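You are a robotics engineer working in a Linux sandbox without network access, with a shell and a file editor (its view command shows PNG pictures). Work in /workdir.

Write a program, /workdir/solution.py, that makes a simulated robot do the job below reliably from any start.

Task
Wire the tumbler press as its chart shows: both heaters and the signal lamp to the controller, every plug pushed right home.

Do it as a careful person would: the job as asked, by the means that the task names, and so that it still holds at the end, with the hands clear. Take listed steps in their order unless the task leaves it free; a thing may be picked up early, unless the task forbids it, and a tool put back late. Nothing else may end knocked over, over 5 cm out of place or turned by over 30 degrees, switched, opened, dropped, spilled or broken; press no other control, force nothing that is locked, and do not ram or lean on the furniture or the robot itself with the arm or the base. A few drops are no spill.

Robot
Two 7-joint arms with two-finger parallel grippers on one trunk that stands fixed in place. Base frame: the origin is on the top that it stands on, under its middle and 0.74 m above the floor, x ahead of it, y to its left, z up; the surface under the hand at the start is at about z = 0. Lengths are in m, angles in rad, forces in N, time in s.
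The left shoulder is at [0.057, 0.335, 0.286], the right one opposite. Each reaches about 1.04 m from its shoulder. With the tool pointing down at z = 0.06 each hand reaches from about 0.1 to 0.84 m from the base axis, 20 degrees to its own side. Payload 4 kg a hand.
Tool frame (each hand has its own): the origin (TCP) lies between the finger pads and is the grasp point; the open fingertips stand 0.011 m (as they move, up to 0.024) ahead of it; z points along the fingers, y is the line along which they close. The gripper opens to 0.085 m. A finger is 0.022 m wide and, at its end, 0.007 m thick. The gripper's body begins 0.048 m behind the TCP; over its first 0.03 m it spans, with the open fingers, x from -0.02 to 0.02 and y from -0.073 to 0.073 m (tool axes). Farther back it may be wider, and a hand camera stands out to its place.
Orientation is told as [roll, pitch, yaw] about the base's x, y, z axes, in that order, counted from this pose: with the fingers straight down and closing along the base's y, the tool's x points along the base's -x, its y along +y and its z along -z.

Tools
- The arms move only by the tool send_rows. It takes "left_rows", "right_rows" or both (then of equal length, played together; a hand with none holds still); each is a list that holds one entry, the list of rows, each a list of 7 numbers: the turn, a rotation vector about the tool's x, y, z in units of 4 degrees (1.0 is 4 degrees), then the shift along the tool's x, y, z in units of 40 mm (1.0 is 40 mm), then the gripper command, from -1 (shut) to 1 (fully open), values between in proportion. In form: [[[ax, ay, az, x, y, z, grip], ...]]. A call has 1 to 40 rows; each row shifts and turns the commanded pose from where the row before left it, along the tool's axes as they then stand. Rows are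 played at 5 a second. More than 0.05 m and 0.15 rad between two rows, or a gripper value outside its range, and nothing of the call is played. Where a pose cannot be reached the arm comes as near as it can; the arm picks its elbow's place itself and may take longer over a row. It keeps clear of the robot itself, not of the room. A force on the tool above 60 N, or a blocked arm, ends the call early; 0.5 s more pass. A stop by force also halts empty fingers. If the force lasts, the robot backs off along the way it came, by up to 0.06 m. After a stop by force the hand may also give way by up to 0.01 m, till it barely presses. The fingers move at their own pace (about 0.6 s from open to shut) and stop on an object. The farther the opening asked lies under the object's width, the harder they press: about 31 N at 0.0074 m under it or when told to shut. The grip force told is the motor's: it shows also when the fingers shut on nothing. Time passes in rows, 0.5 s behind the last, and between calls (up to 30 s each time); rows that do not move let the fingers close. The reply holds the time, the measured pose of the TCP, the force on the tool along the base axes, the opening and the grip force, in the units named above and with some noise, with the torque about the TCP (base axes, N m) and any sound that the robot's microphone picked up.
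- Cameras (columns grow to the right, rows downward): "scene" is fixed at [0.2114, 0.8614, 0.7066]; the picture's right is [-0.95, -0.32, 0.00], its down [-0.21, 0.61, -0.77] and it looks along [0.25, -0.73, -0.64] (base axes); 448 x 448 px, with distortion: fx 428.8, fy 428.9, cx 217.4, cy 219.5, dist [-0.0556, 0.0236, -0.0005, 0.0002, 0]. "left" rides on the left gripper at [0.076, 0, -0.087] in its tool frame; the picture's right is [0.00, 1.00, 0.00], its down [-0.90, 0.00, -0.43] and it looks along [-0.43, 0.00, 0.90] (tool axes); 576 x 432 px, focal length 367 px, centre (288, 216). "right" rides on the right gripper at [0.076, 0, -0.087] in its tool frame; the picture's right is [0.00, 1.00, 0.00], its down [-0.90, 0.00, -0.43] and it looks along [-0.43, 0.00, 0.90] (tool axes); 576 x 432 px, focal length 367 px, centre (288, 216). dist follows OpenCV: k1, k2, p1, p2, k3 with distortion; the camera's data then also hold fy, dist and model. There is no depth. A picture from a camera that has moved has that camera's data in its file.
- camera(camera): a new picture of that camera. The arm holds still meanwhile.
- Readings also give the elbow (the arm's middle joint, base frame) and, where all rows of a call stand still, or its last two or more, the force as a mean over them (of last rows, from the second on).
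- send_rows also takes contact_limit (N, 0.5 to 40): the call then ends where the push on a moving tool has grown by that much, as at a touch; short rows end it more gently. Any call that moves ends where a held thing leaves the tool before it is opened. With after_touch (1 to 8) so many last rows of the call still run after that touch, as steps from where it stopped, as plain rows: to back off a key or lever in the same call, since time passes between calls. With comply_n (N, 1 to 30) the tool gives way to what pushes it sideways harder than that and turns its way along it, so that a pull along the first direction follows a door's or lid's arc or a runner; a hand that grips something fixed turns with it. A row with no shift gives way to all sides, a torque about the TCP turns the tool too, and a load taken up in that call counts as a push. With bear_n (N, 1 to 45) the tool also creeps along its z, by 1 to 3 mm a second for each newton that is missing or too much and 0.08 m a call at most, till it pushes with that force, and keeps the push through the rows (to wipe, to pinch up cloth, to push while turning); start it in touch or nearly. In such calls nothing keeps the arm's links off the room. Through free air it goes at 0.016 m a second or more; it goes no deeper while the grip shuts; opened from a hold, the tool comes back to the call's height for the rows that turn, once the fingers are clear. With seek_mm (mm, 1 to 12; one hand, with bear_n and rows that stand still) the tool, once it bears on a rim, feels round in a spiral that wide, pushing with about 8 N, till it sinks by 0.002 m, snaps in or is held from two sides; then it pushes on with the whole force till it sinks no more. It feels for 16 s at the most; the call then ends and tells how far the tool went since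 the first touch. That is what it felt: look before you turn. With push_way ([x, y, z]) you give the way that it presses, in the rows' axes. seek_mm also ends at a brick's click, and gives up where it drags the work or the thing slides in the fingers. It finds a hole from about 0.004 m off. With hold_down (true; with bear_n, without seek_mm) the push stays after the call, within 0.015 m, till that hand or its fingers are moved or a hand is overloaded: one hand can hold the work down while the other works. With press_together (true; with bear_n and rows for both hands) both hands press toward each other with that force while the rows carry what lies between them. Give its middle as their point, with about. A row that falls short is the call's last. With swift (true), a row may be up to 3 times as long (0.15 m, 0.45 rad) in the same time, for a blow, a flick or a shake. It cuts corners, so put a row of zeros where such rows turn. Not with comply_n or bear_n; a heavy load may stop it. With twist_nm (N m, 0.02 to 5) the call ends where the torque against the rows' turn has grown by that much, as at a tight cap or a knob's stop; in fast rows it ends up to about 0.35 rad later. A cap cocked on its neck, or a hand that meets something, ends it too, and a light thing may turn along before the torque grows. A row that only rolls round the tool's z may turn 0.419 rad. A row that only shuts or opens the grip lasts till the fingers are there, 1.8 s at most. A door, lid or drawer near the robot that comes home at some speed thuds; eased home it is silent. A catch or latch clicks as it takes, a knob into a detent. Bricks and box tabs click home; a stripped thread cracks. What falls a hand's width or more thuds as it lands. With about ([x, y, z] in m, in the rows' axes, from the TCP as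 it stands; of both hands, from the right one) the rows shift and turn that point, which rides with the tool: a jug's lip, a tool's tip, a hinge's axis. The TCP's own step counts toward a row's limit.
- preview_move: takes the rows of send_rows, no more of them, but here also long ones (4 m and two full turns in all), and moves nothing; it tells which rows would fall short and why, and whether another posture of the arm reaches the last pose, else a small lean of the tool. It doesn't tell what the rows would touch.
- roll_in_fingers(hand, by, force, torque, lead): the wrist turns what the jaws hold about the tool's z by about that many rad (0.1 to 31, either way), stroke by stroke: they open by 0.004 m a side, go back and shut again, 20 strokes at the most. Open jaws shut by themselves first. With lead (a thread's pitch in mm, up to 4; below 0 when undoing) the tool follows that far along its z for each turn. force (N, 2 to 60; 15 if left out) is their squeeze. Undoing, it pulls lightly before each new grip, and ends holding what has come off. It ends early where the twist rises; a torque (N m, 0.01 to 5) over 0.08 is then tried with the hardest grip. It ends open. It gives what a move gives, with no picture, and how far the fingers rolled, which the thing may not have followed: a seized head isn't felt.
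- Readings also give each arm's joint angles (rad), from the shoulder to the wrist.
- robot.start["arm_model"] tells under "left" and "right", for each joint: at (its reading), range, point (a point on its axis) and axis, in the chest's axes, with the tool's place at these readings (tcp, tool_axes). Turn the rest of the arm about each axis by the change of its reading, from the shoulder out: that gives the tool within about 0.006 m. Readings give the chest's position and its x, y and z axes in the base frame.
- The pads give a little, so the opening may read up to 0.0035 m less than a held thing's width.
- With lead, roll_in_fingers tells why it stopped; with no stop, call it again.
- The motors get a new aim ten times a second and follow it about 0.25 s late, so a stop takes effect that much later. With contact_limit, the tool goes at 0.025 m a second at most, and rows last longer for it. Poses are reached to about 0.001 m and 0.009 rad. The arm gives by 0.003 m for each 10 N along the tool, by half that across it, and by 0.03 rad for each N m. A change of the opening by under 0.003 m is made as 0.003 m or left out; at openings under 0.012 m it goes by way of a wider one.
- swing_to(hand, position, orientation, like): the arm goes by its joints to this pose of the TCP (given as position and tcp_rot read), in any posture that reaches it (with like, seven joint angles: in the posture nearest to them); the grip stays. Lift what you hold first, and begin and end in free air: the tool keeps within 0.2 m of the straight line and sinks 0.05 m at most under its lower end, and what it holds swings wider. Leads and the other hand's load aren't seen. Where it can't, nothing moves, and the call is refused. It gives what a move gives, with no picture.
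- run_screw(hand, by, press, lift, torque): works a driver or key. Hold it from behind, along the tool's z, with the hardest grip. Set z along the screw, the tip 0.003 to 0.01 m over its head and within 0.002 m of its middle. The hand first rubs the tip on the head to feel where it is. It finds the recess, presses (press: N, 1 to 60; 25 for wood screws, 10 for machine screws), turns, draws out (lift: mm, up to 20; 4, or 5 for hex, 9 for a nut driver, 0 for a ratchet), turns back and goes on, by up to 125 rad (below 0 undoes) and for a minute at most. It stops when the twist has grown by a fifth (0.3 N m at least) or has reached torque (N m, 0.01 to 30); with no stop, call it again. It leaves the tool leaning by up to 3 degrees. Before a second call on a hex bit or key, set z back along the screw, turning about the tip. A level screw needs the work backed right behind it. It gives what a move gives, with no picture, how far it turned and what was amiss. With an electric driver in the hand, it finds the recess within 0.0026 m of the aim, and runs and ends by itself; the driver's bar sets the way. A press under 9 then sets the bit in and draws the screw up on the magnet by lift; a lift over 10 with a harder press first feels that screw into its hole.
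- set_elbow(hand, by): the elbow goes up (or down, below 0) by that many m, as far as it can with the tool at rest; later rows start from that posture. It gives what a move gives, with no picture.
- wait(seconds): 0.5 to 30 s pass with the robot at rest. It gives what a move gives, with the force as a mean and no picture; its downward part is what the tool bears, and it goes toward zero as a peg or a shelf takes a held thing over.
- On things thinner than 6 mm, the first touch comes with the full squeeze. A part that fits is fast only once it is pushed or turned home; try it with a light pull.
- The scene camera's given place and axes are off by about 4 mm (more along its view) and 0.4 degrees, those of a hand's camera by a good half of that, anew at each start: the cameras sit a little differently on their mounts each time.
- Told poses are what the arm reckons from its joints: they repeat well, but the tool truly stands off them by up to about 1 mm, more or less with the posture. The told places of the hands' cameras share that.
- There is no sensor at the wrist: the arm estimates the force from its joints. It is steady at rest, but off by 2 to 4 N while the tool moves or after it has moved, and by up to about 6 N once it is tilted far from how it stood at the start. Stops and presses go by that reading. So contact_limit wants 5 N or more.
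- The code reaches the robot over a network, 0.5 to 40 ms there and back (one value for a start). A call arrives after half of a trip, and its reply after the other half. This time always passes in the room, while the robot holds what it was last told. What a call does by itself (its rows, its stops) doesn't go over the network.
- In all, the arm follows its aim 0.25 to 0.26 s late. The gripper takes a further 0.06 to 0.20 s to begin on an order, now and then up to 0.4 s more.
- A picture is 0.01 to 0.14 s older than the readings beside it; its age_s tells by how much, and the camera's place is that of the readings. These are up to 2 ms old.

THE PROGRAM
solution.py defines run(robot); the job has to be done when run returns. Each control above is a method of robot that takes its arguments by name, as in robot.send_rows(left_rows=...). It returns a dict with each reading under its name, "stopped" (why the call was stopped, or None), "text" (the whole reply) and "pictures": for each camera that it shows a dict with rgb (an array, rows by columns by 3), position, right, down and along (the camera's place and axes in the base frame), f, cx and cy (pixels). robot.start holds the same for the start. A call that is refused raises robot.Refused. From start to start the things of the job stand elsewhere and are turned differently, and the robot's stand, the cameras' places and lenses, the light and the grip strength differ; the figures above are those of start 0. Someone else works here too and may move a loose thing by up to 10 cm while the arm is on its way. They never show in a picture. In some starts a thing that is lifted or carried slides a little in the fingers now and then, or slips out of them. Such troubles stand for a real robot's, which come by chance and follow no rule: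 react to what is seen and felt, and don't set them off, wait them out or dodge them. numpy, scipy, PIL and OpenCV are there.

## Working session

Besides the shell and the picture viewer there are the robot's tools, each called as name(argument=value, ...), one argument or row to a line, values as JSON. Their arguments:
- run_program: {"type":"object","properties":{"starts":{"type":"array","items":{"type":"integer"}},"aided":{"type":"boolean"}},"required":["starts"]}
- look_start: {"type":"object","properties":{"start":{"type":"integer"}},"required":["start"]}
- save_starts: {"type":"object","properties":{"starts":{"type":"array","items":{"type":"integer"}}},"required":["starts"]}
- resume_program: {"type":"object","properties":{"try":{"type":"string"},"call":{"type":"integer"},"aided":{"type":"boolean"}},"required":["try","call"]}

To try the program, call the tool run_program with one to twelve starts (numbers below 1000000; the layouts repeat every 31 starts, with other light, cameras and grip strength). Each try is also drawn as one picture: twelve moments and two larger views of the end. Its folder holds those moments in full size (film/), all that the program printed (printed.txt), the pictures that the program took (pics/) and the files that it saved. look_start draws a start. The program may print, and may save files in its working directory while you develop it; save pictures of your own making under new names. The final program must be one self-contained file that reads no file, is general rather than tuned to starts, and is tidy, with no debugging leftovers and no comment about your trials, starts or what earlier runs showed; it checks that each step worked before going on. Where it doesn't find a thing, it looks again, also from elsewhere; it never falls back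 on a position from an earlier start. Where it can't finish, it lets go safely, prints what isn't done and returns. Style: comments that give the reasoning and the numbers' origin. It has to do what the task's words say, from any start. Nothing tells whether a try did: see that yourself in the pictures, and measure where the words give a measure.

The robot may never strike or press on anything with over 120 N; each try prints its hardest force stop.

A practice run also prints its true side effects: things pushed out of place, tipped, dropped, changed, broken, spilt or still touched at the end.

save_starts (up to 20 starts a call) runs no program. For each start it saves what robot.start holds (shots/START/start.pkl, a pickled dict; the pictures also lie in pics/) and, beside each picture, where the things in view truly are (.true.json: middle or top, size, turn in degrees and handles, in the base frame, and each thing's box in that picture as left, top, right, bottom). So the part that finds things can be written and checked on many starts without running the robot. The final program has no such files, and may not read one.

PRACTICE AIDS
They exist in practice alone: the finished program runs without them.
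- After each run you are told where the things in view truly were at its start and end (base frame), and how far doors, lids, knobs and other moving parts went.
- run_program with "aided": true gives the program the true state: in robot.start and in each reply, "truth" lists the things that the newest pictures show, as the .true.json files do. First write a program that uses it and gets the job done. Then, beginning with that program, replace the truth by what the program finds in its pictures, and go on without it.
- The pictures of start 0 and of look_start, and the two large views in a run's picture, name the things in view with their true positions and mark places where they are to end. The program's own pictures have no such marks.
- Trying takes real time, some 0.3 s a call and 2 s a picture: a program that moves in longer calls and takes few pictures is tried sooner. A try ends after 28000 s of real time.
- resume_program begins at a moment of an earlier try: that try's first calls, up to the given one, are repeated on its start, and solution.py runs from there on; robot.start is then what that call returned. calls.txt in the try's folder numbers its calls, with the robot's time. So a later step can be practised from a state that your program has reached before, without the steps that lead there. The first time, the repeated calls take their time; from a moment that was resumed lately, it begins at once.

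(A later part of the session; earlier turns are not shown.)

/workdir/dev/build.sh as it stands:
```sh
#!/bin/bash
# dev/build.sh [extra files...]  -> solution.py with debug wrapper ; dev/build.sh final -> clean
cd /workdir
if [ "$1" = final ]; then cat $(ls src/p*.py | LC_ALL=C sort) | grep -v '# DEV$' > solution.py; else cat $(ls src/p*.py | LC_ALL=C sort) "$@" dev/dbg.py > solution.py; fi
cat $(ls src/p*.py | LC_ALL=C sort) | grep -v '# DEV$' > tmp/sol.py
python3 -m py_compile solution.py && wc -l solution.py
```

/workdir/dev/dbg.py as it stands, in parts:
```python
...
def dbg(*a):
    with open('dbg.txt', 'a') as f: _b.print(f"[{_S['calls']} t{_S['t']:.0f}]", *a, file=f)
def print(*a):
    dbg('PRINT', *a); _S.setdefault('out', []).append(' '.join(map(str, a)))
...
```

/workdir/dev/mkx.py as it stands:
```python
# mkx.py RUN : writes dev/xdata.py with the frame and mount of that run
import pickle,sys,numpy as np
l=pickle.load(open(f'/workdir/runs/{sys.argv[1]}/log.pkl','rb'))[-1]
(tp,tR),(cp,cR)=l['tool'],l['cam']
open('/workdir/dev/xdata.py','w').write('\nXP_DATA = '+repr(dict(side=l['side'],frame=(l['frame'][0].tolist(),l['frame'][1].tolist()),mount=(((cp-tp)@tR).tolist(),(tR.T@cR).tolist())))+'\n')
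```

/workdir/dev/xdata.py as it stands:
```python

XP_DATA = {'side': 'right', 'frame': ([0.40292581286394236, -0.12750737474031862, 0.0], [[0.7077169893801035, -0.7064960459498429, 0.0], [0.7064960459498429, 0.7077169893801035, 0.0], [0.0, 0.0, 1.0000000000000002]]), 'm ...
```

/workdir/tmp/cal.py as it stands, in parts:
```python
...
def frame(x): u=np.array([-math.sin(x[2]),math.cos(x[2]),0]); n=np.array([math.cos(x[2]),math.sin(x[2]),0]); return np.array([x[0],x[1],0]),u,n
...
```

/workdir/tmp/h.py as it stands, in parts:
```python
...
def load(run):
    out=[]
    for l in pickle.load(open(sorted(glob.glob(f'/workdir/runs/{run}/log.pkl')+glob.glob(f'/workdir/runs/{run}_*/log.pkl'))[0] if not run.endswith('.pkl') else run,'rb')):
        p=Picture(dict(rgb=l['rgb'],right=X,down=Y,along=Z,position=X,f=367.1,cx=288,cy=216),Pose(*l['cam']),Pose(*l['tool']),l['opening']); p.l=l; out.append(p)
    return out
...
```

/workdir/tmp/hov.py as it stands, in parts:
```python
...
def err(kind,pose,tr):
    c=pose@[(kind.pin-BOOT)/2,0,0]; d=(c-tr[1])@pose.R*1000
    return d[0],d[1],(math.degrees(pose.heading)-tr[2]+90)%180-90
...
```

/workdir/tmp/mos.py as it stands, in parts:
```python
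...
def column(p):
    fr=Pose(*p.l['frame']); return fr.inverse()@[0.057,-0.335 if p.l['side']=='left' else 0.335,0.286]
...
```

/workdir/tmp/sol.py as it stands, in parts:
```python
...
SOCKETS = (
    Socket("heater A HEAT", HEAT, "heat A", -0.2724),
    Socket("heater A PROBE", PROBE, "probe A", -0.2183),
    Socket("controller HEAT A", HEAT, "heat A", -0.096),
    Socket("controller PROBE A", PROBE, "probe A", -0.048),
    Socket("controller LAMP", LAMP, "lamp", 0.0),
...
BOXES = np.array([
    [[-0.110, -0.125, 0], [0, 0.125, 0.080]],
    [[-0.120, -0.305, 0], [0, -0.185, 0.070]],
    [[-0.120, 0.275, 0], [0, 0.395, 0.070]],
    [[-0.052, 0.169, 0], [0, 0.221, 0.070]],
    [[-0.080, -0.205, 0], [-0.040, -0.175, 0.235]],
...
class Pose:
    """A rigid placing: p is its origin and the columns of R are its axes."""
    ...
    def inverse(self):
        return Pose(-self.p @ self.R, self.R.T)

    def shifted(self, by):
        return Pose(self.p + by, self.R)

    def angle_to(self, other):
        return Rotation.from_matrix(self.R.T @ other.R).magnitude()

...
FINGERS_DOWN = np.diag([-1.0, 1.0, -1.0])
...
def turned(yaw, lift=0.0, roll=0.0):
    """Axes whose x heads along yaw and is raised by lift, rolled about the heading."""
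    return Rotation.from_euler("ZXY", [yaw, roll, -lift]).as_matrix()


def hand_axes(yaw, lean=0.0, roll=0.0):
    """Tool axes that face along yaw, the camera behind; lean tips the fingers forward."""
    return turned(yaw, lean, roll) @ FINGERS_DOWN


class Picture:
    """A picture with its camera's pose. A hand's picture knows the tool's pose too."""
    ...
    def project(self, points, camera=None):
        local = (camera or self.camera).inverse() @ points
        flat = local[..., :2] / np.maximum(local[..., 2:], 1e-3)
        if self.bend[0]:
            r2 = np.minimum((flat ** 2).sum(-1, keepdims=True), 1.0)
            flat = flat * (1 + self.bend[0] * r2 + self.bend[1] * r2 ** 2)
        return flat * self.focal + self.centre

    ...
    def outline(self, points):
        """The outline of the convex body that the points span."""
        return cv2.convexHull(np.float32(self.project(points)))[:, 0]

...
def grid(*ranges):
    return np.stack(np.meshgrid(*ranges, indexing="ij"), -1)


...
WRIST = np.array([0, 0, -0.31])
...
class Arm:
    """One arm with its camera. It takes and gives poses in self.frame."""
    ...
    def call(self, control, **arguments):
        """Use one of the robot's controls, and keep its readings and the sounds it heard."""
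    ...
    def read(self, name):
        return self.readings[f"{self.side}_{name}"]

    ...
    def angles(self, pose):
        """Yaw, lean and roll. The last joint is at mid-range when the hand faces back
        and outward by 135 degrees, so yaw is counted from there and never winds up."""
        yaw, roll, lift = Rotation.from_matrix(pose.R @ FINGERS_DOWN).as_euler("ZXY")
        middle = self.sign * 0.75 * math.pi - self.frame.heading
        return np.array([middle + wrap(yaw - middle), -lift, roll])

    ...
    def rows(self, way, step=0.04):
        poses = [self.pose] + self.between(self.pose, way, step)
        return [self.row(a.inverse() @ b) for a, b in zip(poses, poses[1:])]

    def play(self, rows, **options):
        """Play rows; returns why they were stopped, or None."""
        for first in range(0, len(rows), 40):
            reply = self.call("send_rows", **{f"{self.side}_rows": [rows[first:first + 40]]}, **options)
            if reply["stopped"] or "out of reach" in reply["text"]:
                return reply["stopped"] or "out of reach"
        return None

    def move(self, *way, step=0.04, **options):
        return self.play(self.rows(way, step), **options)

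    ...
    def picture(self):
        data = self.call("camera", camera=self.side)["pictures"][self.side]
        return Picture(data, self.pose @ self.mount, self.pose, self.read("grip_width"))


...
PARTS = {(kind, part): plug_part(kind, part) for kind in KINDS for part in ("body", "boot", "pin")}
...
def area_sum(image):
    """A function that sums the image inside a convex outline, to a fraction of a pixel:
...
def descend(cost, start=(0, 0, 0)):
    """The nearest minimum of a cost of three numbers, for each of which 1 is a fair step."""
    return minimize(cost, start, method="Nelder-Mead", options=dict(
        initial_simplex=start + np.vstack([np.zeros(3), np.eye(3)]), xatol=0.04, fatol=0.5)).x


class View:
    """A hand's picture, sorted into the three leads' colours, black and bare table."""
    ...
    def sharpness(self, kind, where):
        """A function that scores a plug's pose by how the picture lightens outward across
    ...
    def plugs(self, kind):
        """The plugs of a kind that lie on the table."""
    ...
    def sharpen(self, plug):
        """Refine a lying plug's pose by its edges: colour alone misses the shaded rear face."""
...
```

```bash
cd /workdir/tmp; head -4 mos.py; grep -n "def load" -A10 *.py | head -20
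```

```text
from h import *
def column(p):
    fr=Pose(*p.l['frame']); return fr.inverse()@[0.057,-0.335 if p.l['side']=='left' else 0.335,0.286]
def surveys(run):
h.py:6:def load(run):
h.py-7-    out=[]
h.py-8-    for l in pickle.load(open(sorted(glob.glob(f'/workdir/runs/{run}/log.pkl')+glob.glob(f'/workdir/runs/{run}_*/log.pkl'))[0] if not run.endswith('.pkl') else run,'rb')):
h.py-9-        p=Picture(dict(rgb=l['rgb'],right=X,down=Y,along=Z,position=X,f=367.1,cx=288,cy=216),Pose(*l['cam']),Pose(*l['tool']),l['opening']); p.l=l; out.append(p)
h.py-10-    return out
h.py-11-def old():
h.py-12-    "survey pictures of the early runs"
h.py-13-    import cal
h.py-14-    E={0:[-3.47,-0.35,4.66,4.19,-0.77,-0.11,297.04,21.05,-45.04],1:[-0.26,0.17,-3.02,-6.76,-2.34,-4.26,473.2,-127.43,45.01],2:[2.08,-3.19,1.77,-0.75,3.26,-4.44,402.82,-56.29,45.02],3:[1.02,1.04,2.15,-2.19,-0.46,2.77,367.43,20.79,-45.06],4:[-1.97,-0.65,2.79,0.56,3.49,0.92,473.61,-127.68,44.95],5:[2.98,0.72,0.49,-2.26,1.6,-0.55,473.95,-127.29,44.9],6:[-3.2,0.34,3.55,0.5,0.95,2.04,403.,-126.82,45.01],7:[1.1,-0.44,-3.63,-1.93,-1.85,-0.6,403.42,-126.65,44.92],8:[0.08,1.23,0.38,0.76,2.24,2.23,403.76,-126.8,44.98]}
h.py-15-    R=[]
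h.py-16-    for i,f in enumerate(sorted(glob.glob('/workdir/runs/00[78]*/log.pkl'))):
--
mont.py:2:def load(s): return pickle.load(open(f'shots/{s}/start.pkl','rb'))
mont.py-3-for k,rng in enumerate([range(0,6),range(6,12),range(12,18),range(18,24),range(24,31)]):
mont.py-4-    ims=[]
mont.py-5-    for s in rng:
mont.py-6-        d=load(s); im=d['pictures']['scene']['rgb'][:,:,::-1].copy()
mont.py-7-        im=cv2.resize(im,(600,600),interpolation=cv2.INTER_CUBIC)
mont.py-8-        cv2.putText(im,str(s),(5,25),0,1,(0,255,0),2); ims.append(im)
mont.py-9-    while len(ims)%3: ims.append(ims[0]*0)
```

```bash
cd /workdir/tmp; cat > hov2.py <<'E'
from hov import *
D=pickle.load(open('hov.pkl','rb'))
def P(l):
    p=Picture(dict(rgb=l['rgb'],right=X,down=Y,along=Z,position=X,f=367.1,cx=288,cy=216),Pose(*l['cam']),Pose(*l['tool']),l['opening']); p.l=l; return p
def refind(v,kind,exp):
    sharp=v.sharpness(kind,~v.fingers)
    def pose(w): return exp@Pose([0.001*w[0],0.001*w[1],0],turned(0.04*w[2]))
    def cost(w): return 3*math.sqrt(1+np.dot(w,w))-sharp(pose(w))
    tries=grid(np.arange(-6,7,2),np.arange(-6,7,1.5),np.arange(-6,7,2)).reshape(-1,3)
    best=min((descend(cost,s) for s in sorted(tries,key=cost)[:2]),key=cost)
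    q=pose(best); o=v.picture.outline(q@PARTS[kind,'body'])
    return q,sharp(q),cv2.arcLength(o,True),area_sum(v.colour[kind])(o)/cv2.contourArea(o)
R=[]
for run,l,kind,by,exp,tr in D:
    if tr is None: continue
    p=P(l); v=View(p,column(p),[s for s in SOCKETS if s.name in l['seated']])
    same=[q for q in v.plugs(kind) if q.pose.angle_to(exp)<0.35 and np.linalg.norm(q.pose.p-exp.p)<0.009]
    old=err(kind,v.sharpen(same[0]).pose,tr) if same else (99,99,99)
    t0=time.time(); q,sc,ln,sh=refind(v,kind,exp); t0=time.time()-t0
    f=[refind(v,kind,exp@Pose(d))[1:] for d in ([-0.04,0,0],[0,0.025,0])]
    R.append((run,l['call'],kind.name,by,err(kind,exp,tr),old,err(kind,q,tr),sc,ln,sh,f,tr[3],tr[1][2]))
pickle.dump(R,open('hovr.pkl','wb')); print(t0)
E
timeout 550 python3 hov2.py; cat > hov3.py <<'E'
import pickle,numpy as np
np.set_printoptions(precision=1,suppress=True,linewidth=200)
R=pickle.load(open('hovr.pkl','rb'))
for k in ('heat','probe','lamp'):
  for by in (('sides','tips'),('ends',)):
    r=[x for x in R if x[2]==k and x[3] in by]
    for n,i in (('survey',4),('old',5),('new',6)):
        e=np.array([x[i] for x in r]); print(k,by[0],len(r),n,'med',np.median(e,0),'p90',np.percentile(abs(e),90,axis=0),'max',abs(e).max(0))
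    print('   score/len',np.sort([x[7]/x[8]*100 for x in r])[:6],'false',np.sort([f[0]/f[1]*100 for x in r for f in x[10]])[-6:],'share',np.sort([x[9]*100 for x in r])[:5])
for x in R:
    if (abs(np.array(x[6]))>[2,1.6,4]).any(): print(x[:4],np.array(x[4]),np.array(x[5]),np.array(x[6]),round(x[7]/x[8],2),x[11],x[12])
E
python3 hov3.py
```

```text
0.18670868873596191
heat sides 34 survey med [ 0.5 -0.2  0. ] p90 [1.8 1.3 1. ] max [2.5 1.4 1. ]
heat sides 34 old med [ 0.1 -0.  -0. ] p90 [0.9 1.  0.5] max [1.6 1.2 0.7]
heat sides 34 new med [ 0.1 -0.   0. ] p90 [0.9 1.  0.5] max [1.6 1.2 0.7]
   score/len [61.1 68.9 69.5 69.5 72.3 76.5] false [35.  35.2 35.6 36.2 36.4 46.4] share [89.7 89.9 89.9 90.3 90.7]
heat ends 2 survey med [ 0.8 -0.2  1. ] p90 [1.  0.5 1.8] max [1.  0.5 2. ]
heat ends 2 old med [-0.4  0.2 -0.2] p90 [0.7 0.5 0.5] max [0.7 0.5 0.5]
heat ends 2 new med [-0.4  0.2  0. ] p90 [0.7 0.5 0.5] max [0.8 0.6 0.5]
   score/len [56.2 73.8] false [-4.3 -1.2 23.7 45.1] share [98.6 99.1]
probe sides 35 survey med [ 0.2 -0.1  0. ] p90 [1.4 1.1 1. ] max [2.4 2.1 2. ]
probe sides 35 old med [ 0.1 -0.1  0.1] p90 [1.  0.8 0.6] max [1.4 1.7 0.7]
probe sides 35 new med [ 0.1 -0.   0. ] p90 [0.9 0.8 0.5] max [1.5 1.7 0.7]
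   score/len [71.3 74.  77.7 78.6 79.1 79.5] false [40.  40.4 40.5 42.4 43.3 47.7] share [84.  84.9 85.6 87.3 87.9]
probe ends 19 survey med [0.  0.4 0. ] p90 [1.  1.4 1. ] max [1.8 1.7 1. ]
probe ends 19 old med [-0.4  0.   0.5] p90 [1.2 1.1 0.9] max [1.3 2.1 1.5]
probe ends 19 new med [-0.4  0.1  0.2] p90 [1.1 1.1 0.9] max [1.3 1.9 1.4]
   score/len [62.6 70.8 74.  77.8 78.  79. ] false [61.9 66.6 66.8 70.2 75.4 75.9] share [77.7 97.6 97.8 97.8 98.1]
lamp sides 52 survey med [0.7 0.  0. ] p90 [1.8 1.5 3.9] max [2.6 2.3 6. ]
lamp sides 52 old med [0.1 0.1 0. ] p90 [3.  1.4 1.6] max [99. 99. 99.]
lamp sides 52 new med [ 0.  -0.  -0.1] p90 [1.  0.9 0.9] max [3.8 3.4 8.4]
   score/len [30.9 32.8 33.2 35.3 37.4 46.6] false [26.2 26.5 28.2 31.6 32.8 34.4] share [48.7 51.1 58.9 64.9 67.3]
lamp ends 6 survey med [0.3 0.2 1. ] p90 [1.5 1.7 3.5] max [1.6 1.9 5. ]
lamp ends 6 old med [ 1.   2.  -0.9] p90 [ 2.6  5.8 18.7] max [ 3.2  6.7 22.1]
lamp ends 6 new med [-1.1  0.2  0.3] p90 [1.8 0.7 2.9] max [2.  0.9 3. ]
   score/len [25.4 40.4 52.5 57.7 61.2 63.1] false [15.7 18.6 32.  32.1 34.8 37.4] share [50.  57.8 63.  64.5 72.9]
('019_start1', 345, 'lamp', 'tips') [0.7 2.3 1. ] [ 3.8  0.5 -0. ] [3.8 0.5 0. ] 0.55 80 0.007999999999999998
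('019_start6', 246, 'lamp', 'tips') [ 1.5 -0.9 -1. ] [3.1 3.3 4.4] [0.6 3.4 8.4] 0.31 85 0.006999999999999999
('020_start15', 242, 'lamp', 'sides') [0.1 0.5 6. ] [99 99 99] [ 0.3 -0.1  4.1] 0.33 90 0.005999999999999998
('019_start3', 336, 'probe', 'sides') [-0.6  0.4  0. ] [0.2 1.7 0.6] [0.2 1.7 0.3] 1.03 90 0.006000000000000002
('019_start3', 405, 'probe', 'ends') [ 0.1  1.7 -1. ] [0.1 2.1 0.5] [ 0.   1.9 -0.2] 0.89 90 0.006000000000000002
('019_start3', 570, 'probe', 'sides') [ 1.4  2.1 -1. ] [ 0.7  1.6 -0.5] [ 0.7  1.6 -0.4] 0.88 90 0.007000000000000002
```

```bash
cd /workdir; grep -h "in hand" runs/019*/dbg.txt runs/020*/dbg.txt | wc -l; grep "in hand" runs/019*/dbg.txt runs/020*/dbg.txt | sed 's/[][]/ /g' | awk '{ if ($6>2||$6<-2||$7>2||$7<-2||$8>3||$8<-3||$9<90) print }' | head -30; cat > tmp/mv.py <<'E'
import pickle,glob,sys,numpy as np
np.set_printoptions(precision=0,suppress=True,linewidth=200)
# plugs that jumped between two pictures while the tool was high in both (survey -> survey or survey -> hover)
for d in sorted(sum([glob.glob('/workdir/runs/'+p+'*') for p in sys.argv[1:]],[])):
    L=pickle.load(open(d+'/log.pkl','rb')); known=[]
    for l in L:
        if l['name'][1] not in('survey','measure_press') and l['name'][1]=='look_in_hand': known=[]; continue
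        for t in l['truth']:
            pass
    prev=None; seen=[]
    for l in L[3:]:
        hover=l['name'][1] in('pick_up','drag')
        if l['name'][1]=='look_in_hand': seen=[]; continue
        if hover and len(seen)>=4:
            for t in l['truth']:
                dd=min([np.linalg.norm(t[1]-u[1]) for u in seen if u[0]==t[0]],default=0)
                if dd>0.006: print(d[14:],l['call'],t[0],t[1]*1000,round(dd*1000))
        seen=[] if hover else seen+l['truth']
E
python3 tmp/mv.py 019 020 | head -20
```

```text
207
runs/019_start0/dbg.txt: 165 t284  in hand  -1.4  0.3 -3.4  128
runs/019_start6/dbg.txt: 269 t490  in hand  -1.3  0.3 -3.3  122
runs/020_start11/dbg.txt: 299 t512  in hand  -2.2  2.2  0.   142
runs/020_start16/dbg.txt: 432 t741  in hand   0.3  0.1 -0.1  87
```

```bash
cd /workdir/tmp; cat > elb.py <<'E'
from ch import *
import glob,pickle
B=BOXES
for d in sorted(sum([glob.glob('/workdir/runs/'+p+'*') for p in sys.argv[1:]],[])):
    J=pickle.load(open(d+'/joints.pkl','rb')); fr=Pose(*pickle.load(open(d+'/log.pkl','rb'))[-1]['frame']); best=(9,); Q=[]
    for c,n,q,el,p,rot,f,w,sh in J:
        if c<20: continue
        R=fr.R.T@Rotation.from_euler('xyz',rot).as_matrix()@FINGERS_DOWN; wr=p+R@WRIST; Q.append(q)
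        pts=np.vstack([np.linspace(sh,el,20),np.linspace(el,wr,20)])[:,None]
        cl=np.linalg.norm(np.maximum(np.maximum(B[:,0]-pts,pts-B[:,1]),0),axis=-1).min()
        best=min(best,(round(cl,3),c,round(el[2],2)))
    Q=np.array(Q); print(d[14:],best,Q.min(0).round(1),Q.max(0).round(1))
E
python3 elb.py 019 020 | sed 's/np.float64//g'
```

```text
019_start0 ((0.067), 598, (0.39)) [ 0.1  0.3  0.   0.6 -1.1  0.8 -1.8] [2.  1.3 1.2 1.8 0.1 1.5 2.4]
019_start1 ((0.066), 221, (0.42)) [-0.5  0.2 -1.1  0.6 -0.8  0.5 -1.8] [1.9 1.3 0.8 1.9 1.1 1.4 2.1]
019_start2 ((0.051), 520, (0.37)) [-0.4  0.3 -1.2  0.5 -0.5  0.7 -1.8] [1.4 1.4 0.4 1.7 1.2 1.6 1.9]
019_start3 ((0.049), 457, (0.39)) [-0.   0.2 -0.   0.6 -1.2  0.6 -1.7] [2.2 1.3 1.3 1.9 0.2 1.6 2.3]
019_start4 ((0.065), 571, (0.39)) [ 0.1  0.3 -0.1  0.6 -1.1  0.7 -2. ] [2.  1.3 1.2 1.7 0.2 1.5 2. ]
019_start5 ((0.068), 301, (0.44)) [-0.2  0.2 -0.4  0.8 -1.2  0.6 -1.6] [2.2 1.3 1.3 1.9 0.6 1.5 2.4]
019_start6 ((0.077), 508, (0.44)) [-0.1  0.2 -0.5  0.7 -1.1  0.6 -1.7] [2.1 1.3 1.2 1.9 0.5 1.4 2.6]
019_start7 ((0.06), 244, (0.41)) [ 0.2  0.3  0.   0.6 -1.1  0.8 -1.7] [2.  1.3 1.2 1.8 0.1 1.7 2.3]
020_start10 ((0.078), 336, (0.43)) [-0.2  0.2 -0.6  0.6 -0.7  0.5 -1.8] [1.4 1.2 0.6 1.9 0.8 1.3 2.2]
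020_start11 ((0.055), 394, (0.42)) [-0.6  0.4 -1.4  0.9  0.4  0.8 -2.2] [ 1.   1.3 -0.5  1.9  1.3  1.6  1.5]
020_start12 ((0.074), 281, (0.45)) [-0.6  0.3 -1.1  0.6  0.2  0.6 -1.9] [ 1.1  1.3 -0.2  1.9  1.1  1.7  1.4]
020_start13 ((0.093), 325, (0.42)) [-0.5  0.2 -0.9  0.5 -0.8  0.5 -1.3] [1.6 1.3 0.7 1.9 0.9 1.5 2.1]
020_start14 ((0.069), 309, (0.42)) [-0.5  0.5 -1.3  0.6  0.4  0.9 -2.3] [ 1.1  1.4 -0.5  1.7  1.2  1.7  1.6]
020_start15 ((0.064), 385, (0.41)) [-0.3  0.2 -0.6  0.5 -0.9  0.6 -1.4] [1.9 1.3 0.9 1.9 0.7 1.3 2.4]
020_start16 ((0.005), 433, (0.33)) [-0.1  0.3 -0.4  0.6 -1.5  0.8 -1.6] [2.  1.5 1.8 1.8 0.5 1.9 2.3]
020_start17 ((0.091), 278, (0.42)) [-0.2  0.3 -0.6  0.6 -0.6  0.7 -1.6] [1.4 1.3 0.6 1.8 0.7 1.5 1.9]
020_start18 ((0.088), 232, (0.42)) [-0.6  0.3 -1.2  0.6 -0.   0.8 -2.4] [ 1.1  1.3 -0.1  1.9  1.1  1.7  1.6]
020_start19 ((0.078), 266, (0.41)) [-0.2  0.3 -0.5  0.5 -0.6  0.7 -2.2] [1.5 1.3 0.5 1.8 0.6 1.7 2.1]
020_start8 ((0.051), 161, (0.39)) [ 0.   0.3 -0.2  0.6 -0.9  0.7 -1.8] [1.9 1.3 0.8 1.8 0.2 1.8 2.1]
020_start9 ((0.098), 291, (0.48)) [-0.2  0.2 -0.5  1.  -1.   0.6 -1.7] [2.  1.1 1.  1.9 0.7 1.3 2.1]
```

```bash
cd /workdir/tmp; python3 - <<'E'
from ch import *
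import pickle
np.set_printoptions(precision=3,suppress=True,linewidth=200)
d='/workdir/runs/020_start16'; B=BOXES
J=pickle.load(open(d+'/joints.pkl','rb')); fr=Pose(*pickle.load(open(d+'/log.pkl','rb'))[-1]['frame'])
for c,n,q,el,p,rot,f,w,sh in J:
    R=fr.R.T@Rotation.from_euler('xyz',rot).as_matrix()@FINGERS_DOWN; wr=p+R@WRIST
    pts=np.vstack([np.linspace(sh,el,40),np.linspace(el,wr,40)])[:,None]
    cl=np.linalg.norm(np.maximum(np.maximum(B[:,0]-pts,pts-B[:,1]),0),axis=-1)
    if cl.min()<0.06 and c>20: i=np.unravel_index(cl.argmin(),cl.shape); print(c,round(cl.min(),3),i[0],i[1],pts[i[0],0],'el',el,'tcp',p,np.array(q).round(1),f.round(1))
print(sh)
E
cat > ../dev/xs.py <<'E'

def run(robot):
    robot.camera(camera="scene"); robot.camera(camera="left")
E
cd ..; dev/build.sh dev/xs.py
```

```text
402 0.059 28 6 [-0.169  0.037  0.366] el [-0.061 -0.006  0.398] tcp [ 0.095 -0.333  0.028] [ 0.4  1.3  0.9  0.8 -0.6  1.2  1.7] [-0.1  1.8  1. ]
403 0.059 28 6 [-0.169  0.037  0.366] el [-0.061 -0.006  0.398] tcp [ 0.095 -0.332  0.028] [ 0.4  1.3  0.9  0.8 -0.6  1.2  1.7] [-0.1  1.8  1.1]
429 0.053 28 6 [-0.162  0.051  0.361] el [-0.052  0.013  0.391] tcp [ 0.201 -0.298  0.028] [ 0.5  1.3  0.7  0.6 -0.3  1.   2.3] [ 0.8  0.5 -0.7]
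430 0.053 28 6 [-0.162  0.051  0.361] el [-0.052  0.013  0.391] tcp [ 0.201 -0.298  0.028] [ 0.5  1.3  0.7  0.6 -0.3  1.   2.3] [ 0.6  0.5 -0.7]
431 0.01 28 6 [-0.145  0.082  0.32 ] el [-0.028  0.057  0.333] tcp [ 0.112 -0.219  0.071] [ 0.6  1.4  1.7  0.9 -1.5  1.7  1.1] [ 0.5 -0.5 -1.5]
433 0.005 28 6 [-0.151  0.057  0.315] el [-0.037  0.022  0.326] tcp [ 0.045 -0.219  0.067] [ 0.5  1.5  1.6  0.6 -1.2  1.9  0.9] [ 1.2  1.8 -2. ]
434 0.005 28 6 [-0.151  0.058  0.315] el [-0.037  0.023  0.326] tcp [ 0.044 -0.219  0.066] [ 0.5  1.5  1.6  0.6 -1.2  1.9  0.9] [ 1.   1.8 -2. ]
435 0.006 28 6 [-0.152  0.054  0.315] el [-0.038  0.017  0.327] tcp [ 0.045 -0.218  0.067] [ 0.5  1.5  1.6  0.6 -1.2  1.9  0.9] [ 0.9  1.3 -2.2]
436 0.006 28 6 [-0.152  0.055  0.315] el [-0.038  0.018  0.327] tcp [ 0.044 -0.218  0.067] [ 0.5  1.5  1.6  0.6 -1.2  1.9  0.9] [ 0.6  1.6 -2.4]
437 0.005 28 6 [-0.151  0.058  0.315] el [-0.037  0.022  0.326] tcp [ 0.044 -0.218  0.066] [ 0.5  1.5  1.6  0.6 -1.2  1.9  0.9] [ 0.6  1.6 -2. ]
438 0.013 28 6 [-0.15   0.064  0.323] el [-0.035  0.031  0.337] tcp [ 0.037 -0.218  0.066] [ 0.5  1.4  1.5  0.7 -1.1  1.9  1. ] [ 1.7  1.4 -1.5]
439 0.015 28 6 [-0.149  0.069  0.325] el [-0.034  0.038  0.34 ] tcp [ 0.031 -0.218  0.066] [ 0.5  1.4  1.5  0.7 -1.1  1.8  1. ] [ 1.6  2.3 -2.8]
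440 0.015 28 6 [-0.148  0.072  0.325] el [-0.033  0.042  0.34 ] tcp [ 0.031 -0.217  0.066] [ 0.6  1.4  1.5  0.7 -1.1  1.8  1. ] [ 8.   0.9 -3.5]
441 0.015 28 6 [-0.148  0.071  0.325] el [-0.033  0.04   0.341] tcp [ 0.031 -0.218  0.067] [ 0.5  1.4  1.5  0.7 -1.1  1.8  1. ] [12.6  0.7 -2.9]
442 0.016 28 6 [-0.148  0.071  0.326] el [-0.033  0.04   0.342] tcp [ 0.031 -0.218  0.067] [ 0.6  1.4  1.5  0.7 -1.1  1.8  1. ] [16.5 -1.2 -3.5]
443 0.016 28 6 [-0.148  0.072  0.326] el [-0.033  0.042  0.342] tcp [ 0.027 -0.218  0.067] [ 0.6  1.4  1.5  0.7 -1.1  1.8  1. ] [14.1  0.6 -1.6]
444 0.017 28 6 [-0.148  0.075  0.327] el [-0.032  0.047  0.343] tcp [ 0.026 -0.218  0.067] [ 0.6  1.4  1.5  0.8 -1.1  1.8  1. ] [20.6 -2.2 -2.7]
445 0.016 28 6 [-0.148  0.074  0.326] el [-0.032  0.046  0.342] tcp [ 0.027 -0.218  0.067] [ 0.6  1.4  1.5  0.8 -1.1  1.8  1. ] [ 2.1  2.5 -1.9]
446 0.016 28 6 [-0.148  0.074  0.326] el [-0.032  0.046  0.342] tcp [ 0.027 -0.218  0.066] [ 0.6  1.4  1.5  0.8 -1.1  1.8  1. ] [ 1.2  2.6 -1.6]
447 0.032 27 6 [-0.161  0.074  0.34 ] el [-0.037  0.041  0.364] tcp [ 0.026 -0.218  0.102] [ 0.5  1.4  1.5  0.7 -1.   1.9  1. ] [ 1.3  1.8 -2.6]
[-0.441  0.148  0.286]
1684 solution.py
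```

resume_program(
  try="020_start16",
  call=433,
  aided=true,
)

```text
start 16: the program ran to its end; ended at 745 s after 2 calls; force stops 0; side effects: tp lead a is still touched; picture: runs/022_start16/film.png
truly, at the start (base frame, m): heater lead middle [0.646, -0.146, 0.004]; heater plug middle [0.769, -0.286, 0.008], turned -139.0 degrees; heater plug middle [0.522, -0.006, 0.008], turned 41.0 degrees; probe lead middle [0.75, -0.155, 0.003]; probe plug middle [0.902, -0.267, 0.006], turned -127.0 degrees; probe plug middle [0.599, -0.041, 0.006], turned 53.0 degrees; lamp lead middle [0.538, 0.073, 0.003]; lamp plug middle [0.673, -0.056, 0.006], turned -134.0 degrees; lamp plug middle [0.403, 0.202, 0.006], turned 46.0 degrees; heater lead middle [0.298, 0.155, 0.004]; heater plug middle [0.421, 0.014, 0.008], turned -139.0 degrees; heater plug middle [0.176, 0.296, 0.008], turned 41.0 degrees; probe lead middle [0.396, 0.186, 0.003]; probe plug middle [0.532, 0.054, 0.007], turned -134.0 degrees; probe plug middle [0.26, 0.317, 0.007], turned 46.0 degrees
truly, at the end (base frame, m): heater lead middle [0.669, -0.176, 0.03]; heater plug middle [0.675, -0.31, 0.045], turned 135.0 degrees; heater plug middle [0.551, -0.186, 0.045], turned 135.0 degrees; probe lead middle [0.634, -0.132, 0.024]; probe plug middle [0.649, -0.261, 0.046], turned 136.0 degrees; lamp lead middle [0.496, 0.029, 0.013]; lamp plug middle [0.376, 0.132, 0.006], turned 44.0 degrees; heater lead middle [0.41, 0.054, 0.029]; heater plug middle [0.265, 0.1, 0.045], turned 135.0 degrees; probe lead middle [0.372, 0.088, 0.026]; probe plug middle [0.226, 0.136, 0.045], turned 134.0 degrees
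 | calls 2 t 0 cpu 0
```

```bash
cd /workdir; ls runs/022_start16/pics | tail -4; python3 - <<'E'
import cv2,glob,json,numpy as np,sys
sys.path.insert(0,'tmp')
from sol import *
import pickle
f=sorted(glob.glob('/workdir/runs/022_start16/pics/*scene.png'))[-1]
im=cv2.imread(f); j=json.load(open(f[:-4]+'.json')); print(list(j)[:14])
j['rgb']=im; p=Picture(j); fr=Pose(*pickle.load(open('runs/020_start16/log.pkl','rb'))[-1]['frame'])
im=cv2.resize(im,None,fx=2.4,fy=2.4,interpolation=cv2.INTER_CUBIC)
lo,hi=BOXES[6]
for q in itertools.product(*zip(lo,hi)): cv2.circle(im,tuple(np.int32(p.project(fr@np.array(q))*2.4)),4,(0,255,0),-1)
for q in np.linspace([-0.441,0.148,0.286],[-0.037,0.022,0.326],12): cv2.circle(im,tuple(np.int32(p.project(fr@q)*2.4)),3,(255,0,255),-1)
cv2.imwrite('tmp/m.png',im[:800])
E
```

```text
484_scene.json
484_scene.png
485_left.json
485_left.png
['position', 'right', 'down', 'along', 'f', 'cx', 'cy', 'fy', 'dist', 'model', 'age_s']
```

View /workdir/tmp/m.png

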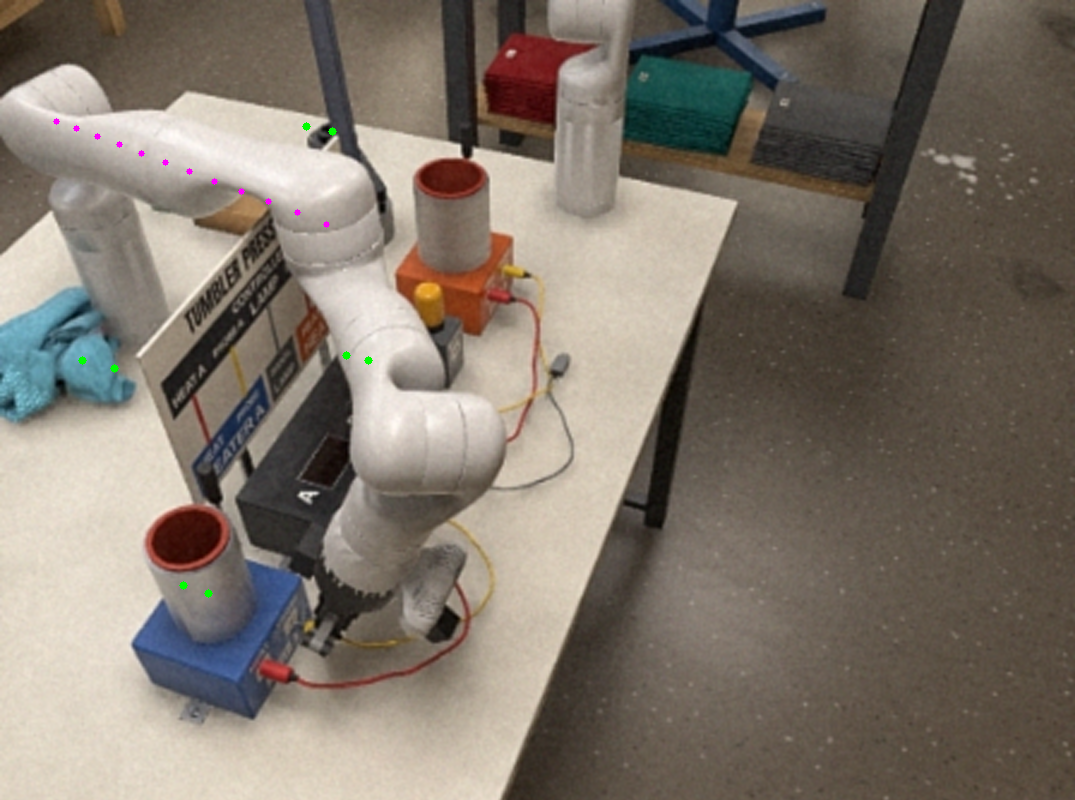

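```bash
cd /workdir; python3 - <<'E'
import cv2,glob,json,numpy as np,sys
sys.path.insert(0,'tmp')
from sol import *
import pickle
f=sorted(glob.glob('/workdir/runs/022_start16/pics/*scene.png'))[-1]
im=cv2.imread(f); j=json.load(open(f[:-4]+'.json')); j['rgb']=im; p=Picture(j); fr=Pose(*pickle.load(open('runs/020_start16/log.pkl','rb'))[-1]['frame'])
for x in(-0.12,-0.135,-0.15):
    print(x,least_squares(lambda v:p.project(fr@np.array([x,*v]))*2.4-[138,355],[0,0.3]).x)
E
python3 dev/mkx.py 020_start16; cat > dev/xs.py <<'E'

def run(robot):
    d = XP_DATA
    readings = dict(robot.start)
    arm = Arm(robot, d['side'], readings); _S['arm'] = arm
    arm.frame = Pose(d['frame'][0], np.array(d['frame'][1])); arm.mount = Pose(d['mount'][0], np.array(d['mount'][1])); arm.opening = 0
    def st(w): dbg(w, arm.pose.p, arm.angles(arm.pose), 'elbow', arm.read('elbow'), arm.read('joint angles'), arm.read('grip_width'), arm.force)
    def up():
        try: r = arm.call('set_elbow', hand=arm.side, by=0.46 - arm.read('elbow')[2]); st('up')
        except Trouble as t: dbg(t)
    st('start'); up(); up()
    arm.move(arm.pose.shifted(0.05 * Z)); st('lift'); up()
    arm.move(Pose([0.112, -0.219, 0.071], hand_axes(math.pi)), step=0.02, contact_limit=10); st('stage'); up()
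    arm.move(Pose([0.045, -0.219, 0.067], hand_axes(math.pi, 0.25)), step=0.02, contact_limit=10); st('before'); up(); up()
E
dev/build.sh dev/xdata.py dev/xs.py
```

```text
-0.12 [-0.16137724  0.3004958 ]
-0.135 [-0.14739528  0.28445306]
-0.15 [-0.13341332  0.26841032]
1697 solution.py
```

resume_program(
  try="020_start16",
  call=430,
  aided=true,
)

```text
start 16: the program ran to its end; ended at 748 s after 9 calls; force stops 0; side effects: tp lead a is still touched; picture: runs/023_start16/film.png
truly, at the start (base frame, m): heater lead middle [0.646, -0.146, 0.004]; heater plug middle [0.769, -0.286, 0.008], turned -139.0 degrees; heater plug middle [0.522, -0.006, 0.008], turned 41.0 degrees; probe lead middle [0.75, -0.155, 0.003]; probe plug middle [0.902, -0.267, 0.006], turned -127.0 degrees; probe plug middle [0.599, -0.041, 0.006], turned 53.0 degrees; lamp lead middle [0.538, 0.073, 0.003]; lamp plug middle [0.673, -0.056, 0.006], turned -134.0 degrees; lamp plug middle [0.403, 0.202, 0.006], turned 46.0 degrees; heater lead middle [0.298, 0.155, 0.004]; heater plug middle [0.421, 0.014, 0.008], turned -139.0 degrees; heater plug middle [0.176, 0.296, 0.008], turned 41.0 degrees; probe lead middle [0.396, 0.186, 0.003]; probe plug middle [0.532, 0.054, 0.007], turned -134.0 degrees; probe plug middle [0.26, 0.317, 0.007], turned 46.0 degrees
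truly, at the end (base frame, m): heater lead middle [0.67, -0.176, 0.031]; heater plug middle [0.675, -0.31, 0.045], turned 135.0 degrees; heater plug middle [0.551, -0.186, 0.045], turned 135.0 degrees; probe lead middle [0.635, -0.132, 0.026]; probe plug middle [0.652, -0.259, 0.043], turned 143.0 degrees; probe plug middle [0.515, -0.153, 0.045], turned 135.0 degrees; lamp lead middle [0.496, 0.029, 0.013]; lamp plug middle [0.376, 0.132, 0.006], turned 44.0 degrees; heater lead middle [0.41, 0.054, 0.029]; heater plug middle [0.449, -0.084, 0.045], turned 136.0 degrees; heater plug middle [0.265, 0.1, 0.045], turned 135.0 degrees; probe lead middle [0.372, 0.088, 0.026]; probe plug middle [0.414, -0.051, 0.045], turned 136.0 degrees; probe plug middle [0.226, 0.136, 0.045], turned 134.0 degrees
 | calls 9 t 748.3 cpu 0
```

```bash
cd /workdir; dev/d 023 250
```

```text
[0 t0] start [0.2006 -0.2988 0.028] [-1.4497 0.4 0.0046] elbow [0.4281, -0.1551, 0.391] [0.459, 1.309, 0.651, 0.621, -0.339, 1.049, 2.272] 0.0129 [0.637 0.4942 -0.7]
[1 t734] >> set_elbow ['right hand out of reach, approached as far as the arm can: row 1']
[1 t734] up [0.2008 -0.2988 0.028] [-1.4489 0.399 0.0065] elbow [0.4367, -0.1849, 0.405] [0.382, 1.279, 0.33, 0.613, 0.014, 1.031, 2.15] 0.0129 [0.991 0.8473 -1.1]
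[2 t735] >> set_elbow ['right hand out of reach, approached as far as the arm can: row 1']
[2 t735] up [0.2005 -0.2991 0.028] [-1.4497 0.4 0.0046] elbow [0.4381, -0.1888, 0.4049] [0.37, 1.278, 0.29, 0.609, 0.058, 1.035, 2.136] 0.0129 [0.4251 0.7066 -0.9]
[3 t736] lift [0.2008 -0.2987 0.0778] [-1.4509 0.399 0.0065] elbow [0.432, -0.1938, 0.4281] [0.365, 1.222, 0.281, 0.572, 0.065, 1.122, 2.157] 0.0129 [1.4163 1.6953 -0.9]
[4 t736] >> set_elbow ['right hand out of reach, approached as far as the arm can: row 1']
[4 t736] up [0.2005 -0.299 0.0782] [-1.4497 0.4 0.0046] elbow [0.432, -0.1938, 0.4281] [0.365, 1.22, 0.281, 0.574, 0.066, 1.122, 2.157] 0.0129 [1.4867 1.4831 -0.9]
[5 t742] >> send_rows ['the right upper arm leant on something, up to 14 N']
[5 t742] stage [0.111 -0.2192 0.0709] [-3.1406 0.007 -0.003] elbow [0.411, -0.2009, 0.479] [0.368, 1.087, 0.49, 0.881, -0.45, 1.267, 0.81] 0.0129 [-0.1406 0.7073 -2.6]
[6 t743] up [0.1116 -0.219 0.0712] [-3.1396 0.005 -0.002] elbow [0.407, -0.174, 0.4647] [0.442, 1.122, 0.714, 0.888, -0.653, 1.318, 0.901] 0.0129 [0.4261 1.5551 -0.8]
[7 t746] before [0.0449 -0.2197 0.0665] [-3.1399 0.244 0.0029] elbow [0.412, -0.166, 0.4491] [0.454, 1.161, 0.759, 0.866, -0.515, 1.471, 0.871] 0.0129 [1.9814 1.2704 -2.]
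[8 t748] up [0.0452 -0.2197 0.0666] [-3.1401 0.244 0.0019] elbow [0.413, -0.1771, 0.4569] [0.426, 1.143, 0.663, 0.862, -0.433, 1.454, 0.833] 0.0129 [1.7697 1.6242 -1.4]
[9 t748] up [0.0453 -0.2195 0.0665] [-3.1401 0.246 0.0019] elbow [0.413, -0.1771, 0.4569] [0.426, 1.143, 0.665, 0.862, -0.435, 1.454, 0.833] 0.0129 [1.6989 1.5536 -1.4]
```

```bash
cd /workdir; grep -l "leant" runs/0*/dbg.txt; cat > dev/xs.py <<'E'

def run(robot):
    d = XP_DATA
    readings = dict(robot.start)
    arm = Arm(robot, d['side'], readings); _S['arm'] = arm
    arm.frame = Pose(d['frame'][0], np.array(d['frame'][1])); arm.mount = Pose(d['mount'][0], np.array(d['mount'][1])); arm.opening = 0
    def st(w): dbg(w, arm.pose.p, arm.angles(arm.pose)[:2], 'elbow', arm.frame.inverse() @ arm.read('elbow'), arm.read('joint angles'), round(np.linalg.norm(arm.pose @ WRIST - arm.shoulder), 3))
    st('start')
    for r in arm.rows([Pose([0.112, -0.219, 0.071], hand_axes(math.pi))], 0.02):
        arm.play([r], contact_limit=10); st('row')
E
dev/build.sh dev/xdata.py dev/xs.py
```

```text
runs/023_start16/dbg.txt
1693 solution.py
```

resume_program(
  try="023_start16",
  call=434,
  aided=true,
)

```text
start 16: the program ran to its end; ended at 751 s after 17 calls; force stops 0; side effects: tp lead a is still touched; picture: runs/024_start16/film.png
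truly, at the start (base frame, m): heater lead middle [0.646, -0.146, 0.004]; heater plug middle [0.769, -0.286, 0.008], turned -139.0 degrees; heater plug middle [0.522, -0.006, 0.008], turned 41.0 degrees; probe lead middle [0.75, -0.155, 0.003]; probe plug middle [0.902, -0.267, 0.006], turned -127.0 degrees; probe plug middle [0.599, -0.041, 0.006], turned 53.0 degrees; lamp lead middle [0.538, 0.073, 0.003]; lamp plug middle [0.673, -0.056, 0.006], turned -134.0 degrees; lamp plug middle [0.403, 0.202, 0.006], turned 46.0 degrees; heater lead middle [0.298, 0.155, 0.004]; heater plug middle [0.421, 0.014, 0.008], turned -139.0 degrees; heater plug middle [0.176, 0.296, 0.008], turned 41.0 degrees; probe lead middle [0.396, 0.186, 0.003]; probe plug middle [0.532, 0.054, 0.007], turned -134.0 degrees; probe plug middle [0.26, 0.317, 0.007], turned 46.0 degrees
truly, at the end (base frame, m): heater lead middle [0.668, -0.174, 0.034]; heater plug middle [0.675, -0.31, 0.045], turned 135.0 degrees; heater plug middle [0.551, -0.186, 0.045], turned 135.0 degrees; probe lead middle [0.641, -0.112, 0.029]; probe plug middle [0.704, -0.207, 0.046], turned 153.0 degrees; lamp lead middle [0.496, 0.029, 0.013]; lamp plug middle [0.376, 0.132, 0.006], turned 44.0 degrees; heater lead middle [0.41, 0.054, 0.029]; heater plug middle [0.265, 0.1, 0.045], turned 135.0 degrees; probe lead middle [0.372, 0.088, 0.026]; probe plug middle [0.414, -0.051, 0.045], turned 136.0 degrees; probe plug middle [0.226, 0.136, 0.045], turned 134.0 degrees
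 | calls 17 t 751.4 cpu 0
```

```bash
cd /workdir; tail -12 runs/023_start16/calls.txt; dev/d 024 250
```

```text
428 729.3 s send_rows
429 730.8 s send_rows
430 732.2 s send_rows
431 733.8 s set_elbow
432 734.8 s set_elbow
433 735.7 s send_rows
434 736.5 s set_elbow
435 741.9 s send_rows
436 743.2 s set_elbow
437 746.4 s send_rows
438 747.5 s set_elbow
439 748.3 s set_elbow
[0 t0] start [0.2007 -0.299 0.0784] [-1.4497 0.4] elbow [-0.077 -0.0176 0.428] [0.365, 1.22, 0.281, 0.574, 0.066, 1.122, 2.157] 0.711
[1 t737] row [0.195 -0.2934 0.0767] [-1.5456 0.377] elbow [-0.0734 -0.0199 0.4161] [0.365, 1.251, 0.293, 0.497, 0.052, 1.215, 2.072] 0.718
[2 t738] row [0.1896 -0.2894 0.077] [-1.6493 0.351] elbow [-0.071 -0.0247 0.4029] [0.354, 1.285, 0.3, 0.408, 0.035, 1.312, 1.984] 0.725
[3 t739] row [0.1845 -0.2845 0.0772] [-1.7446 0.337] elbow [-0.0696 -0.0275 0.3931] [0.349, 1.309, 0.305, 0.346, 0.023, 1.388, 1.897] 0.729
[4 t740] row [0.1791 -0.2802 0.0769] [-1.8477 0.307] elbow [-0.0705 -0.0355 0.382] [0.332, 1.335, 0.304, 0.272, 0.003, 1.464, 1.808] 0.734
[5 t741] row [0.1742 -0.2754 0.0758] [-1.9476 0.285] elbow [-0.0705 -0.0439 0.3618] [0.312, 1.384, 0.3, 0.154, -0.014, 1.569, 1.719] 0.738
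[6 t742] >> send_rows ['the right upper arm leant on something, up to 13 N']
[6 t742] row [0.1703 -0.2704 0.0781] [-2.0403 0.258] elbow [-0.072 -0.0537 0.3449] [0.291, 1.424, 0.3, 0.04, -0.04, 1.662, 1.634] 0.739
[7 t742] >> send_rows ['the right upper arm leant on something, up to 11 N']
[7 t742] row [0.1632 -0.2658 0.0756] [-2.1437 0.239] elbow [-0.0732 -0.0552 0.345] [0.284, 1.426, 0.319, 0.04, -0.077, 1.686, 1.539] 0.739
[8 t744] >> send_rows ['the right upper arm leant on something, up to 5 N']
[8 t744] row [0.1586 -0.2614 0.0738] [-2.2432 0.216] elbow [-0.0747 -0.0579 0.3451] [0.278, 1.424, 0.335, 0.042, -0.117, 1.705, 1.447] 0.739
[9 t744] row [0.1531 -0.256 0.0743] [-2.34 0.192] elbow [-0.0769 -0.0557 0.3619] [0.281, 1.384, 0.316, 0.134, -0.122, 1.672, 1.365] 0.738
[10 t745] row [0.1481 -0.2521 0.0736] [-2.4399 0.169] elbow [-0.0793 -0.0539 0.3781] [0.283, 1.346, 0.305, 0.229, -0.136, 1.63, 1.281] 0.735
[11 t746] row [0.143 -0.2467 0.0729] [-2.5453 0.144] elbow [-0.0833 -0.0497 0.399] [0.286, 1.295, 0.298, 0.347, -0.152, 1.567, 1.192] 0.729
[12 t747] row [0.1379 -0.2424 0.0734] [-2.6422 0.124] elbow [-0.0867 -0.0459 0.4159] [0.29, 1.253, 0.295, 0.442, -0.168, 1.517, 1.114] 0.723
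[13 t748] row [0.1319 -0.2379 0.0715] [-2.7416 0.1] elbow [-0.0909 -0.0445 0.4301] [0.288, 1.216, 0.291, 0.529, -0.19, 1.466, 1.035] 0.715
[14 t749] row [0.1277 -0.2329 0.072] [-2.8375 0.075] elbow [-0.0957 -0.0397 0.4462] [0.291, 1.176, 0.291, 0.621, -0.209, 1.408, 0.96] 0.706
[15 t750] row [0.122 -0.2289 0.0716] [-2.9426 0.054] elbow [-0.1008 -0.0374 0.4592] [0.293, 1.141, 0.295, 0.702, -0.234, 1.358, 0.88] 0.696
[16 t751] row [0.117 -0.2234 0.0711] [-3.0415 0.028] elbow [-0.1058 -0.0312 0.4749] [0.3, 1.101, 0.302, 0.799, -0.257, 1.29, 0.803] 0.684
[17 t751] row [0.112 -0.2191 0.0713] [-3.1416 0.003] elbow [-0.1114 -0.0255 0.488] [0.307, 1.065, 0.311, 0.883, -0.283, 1.229, 0.731] 0.671
```

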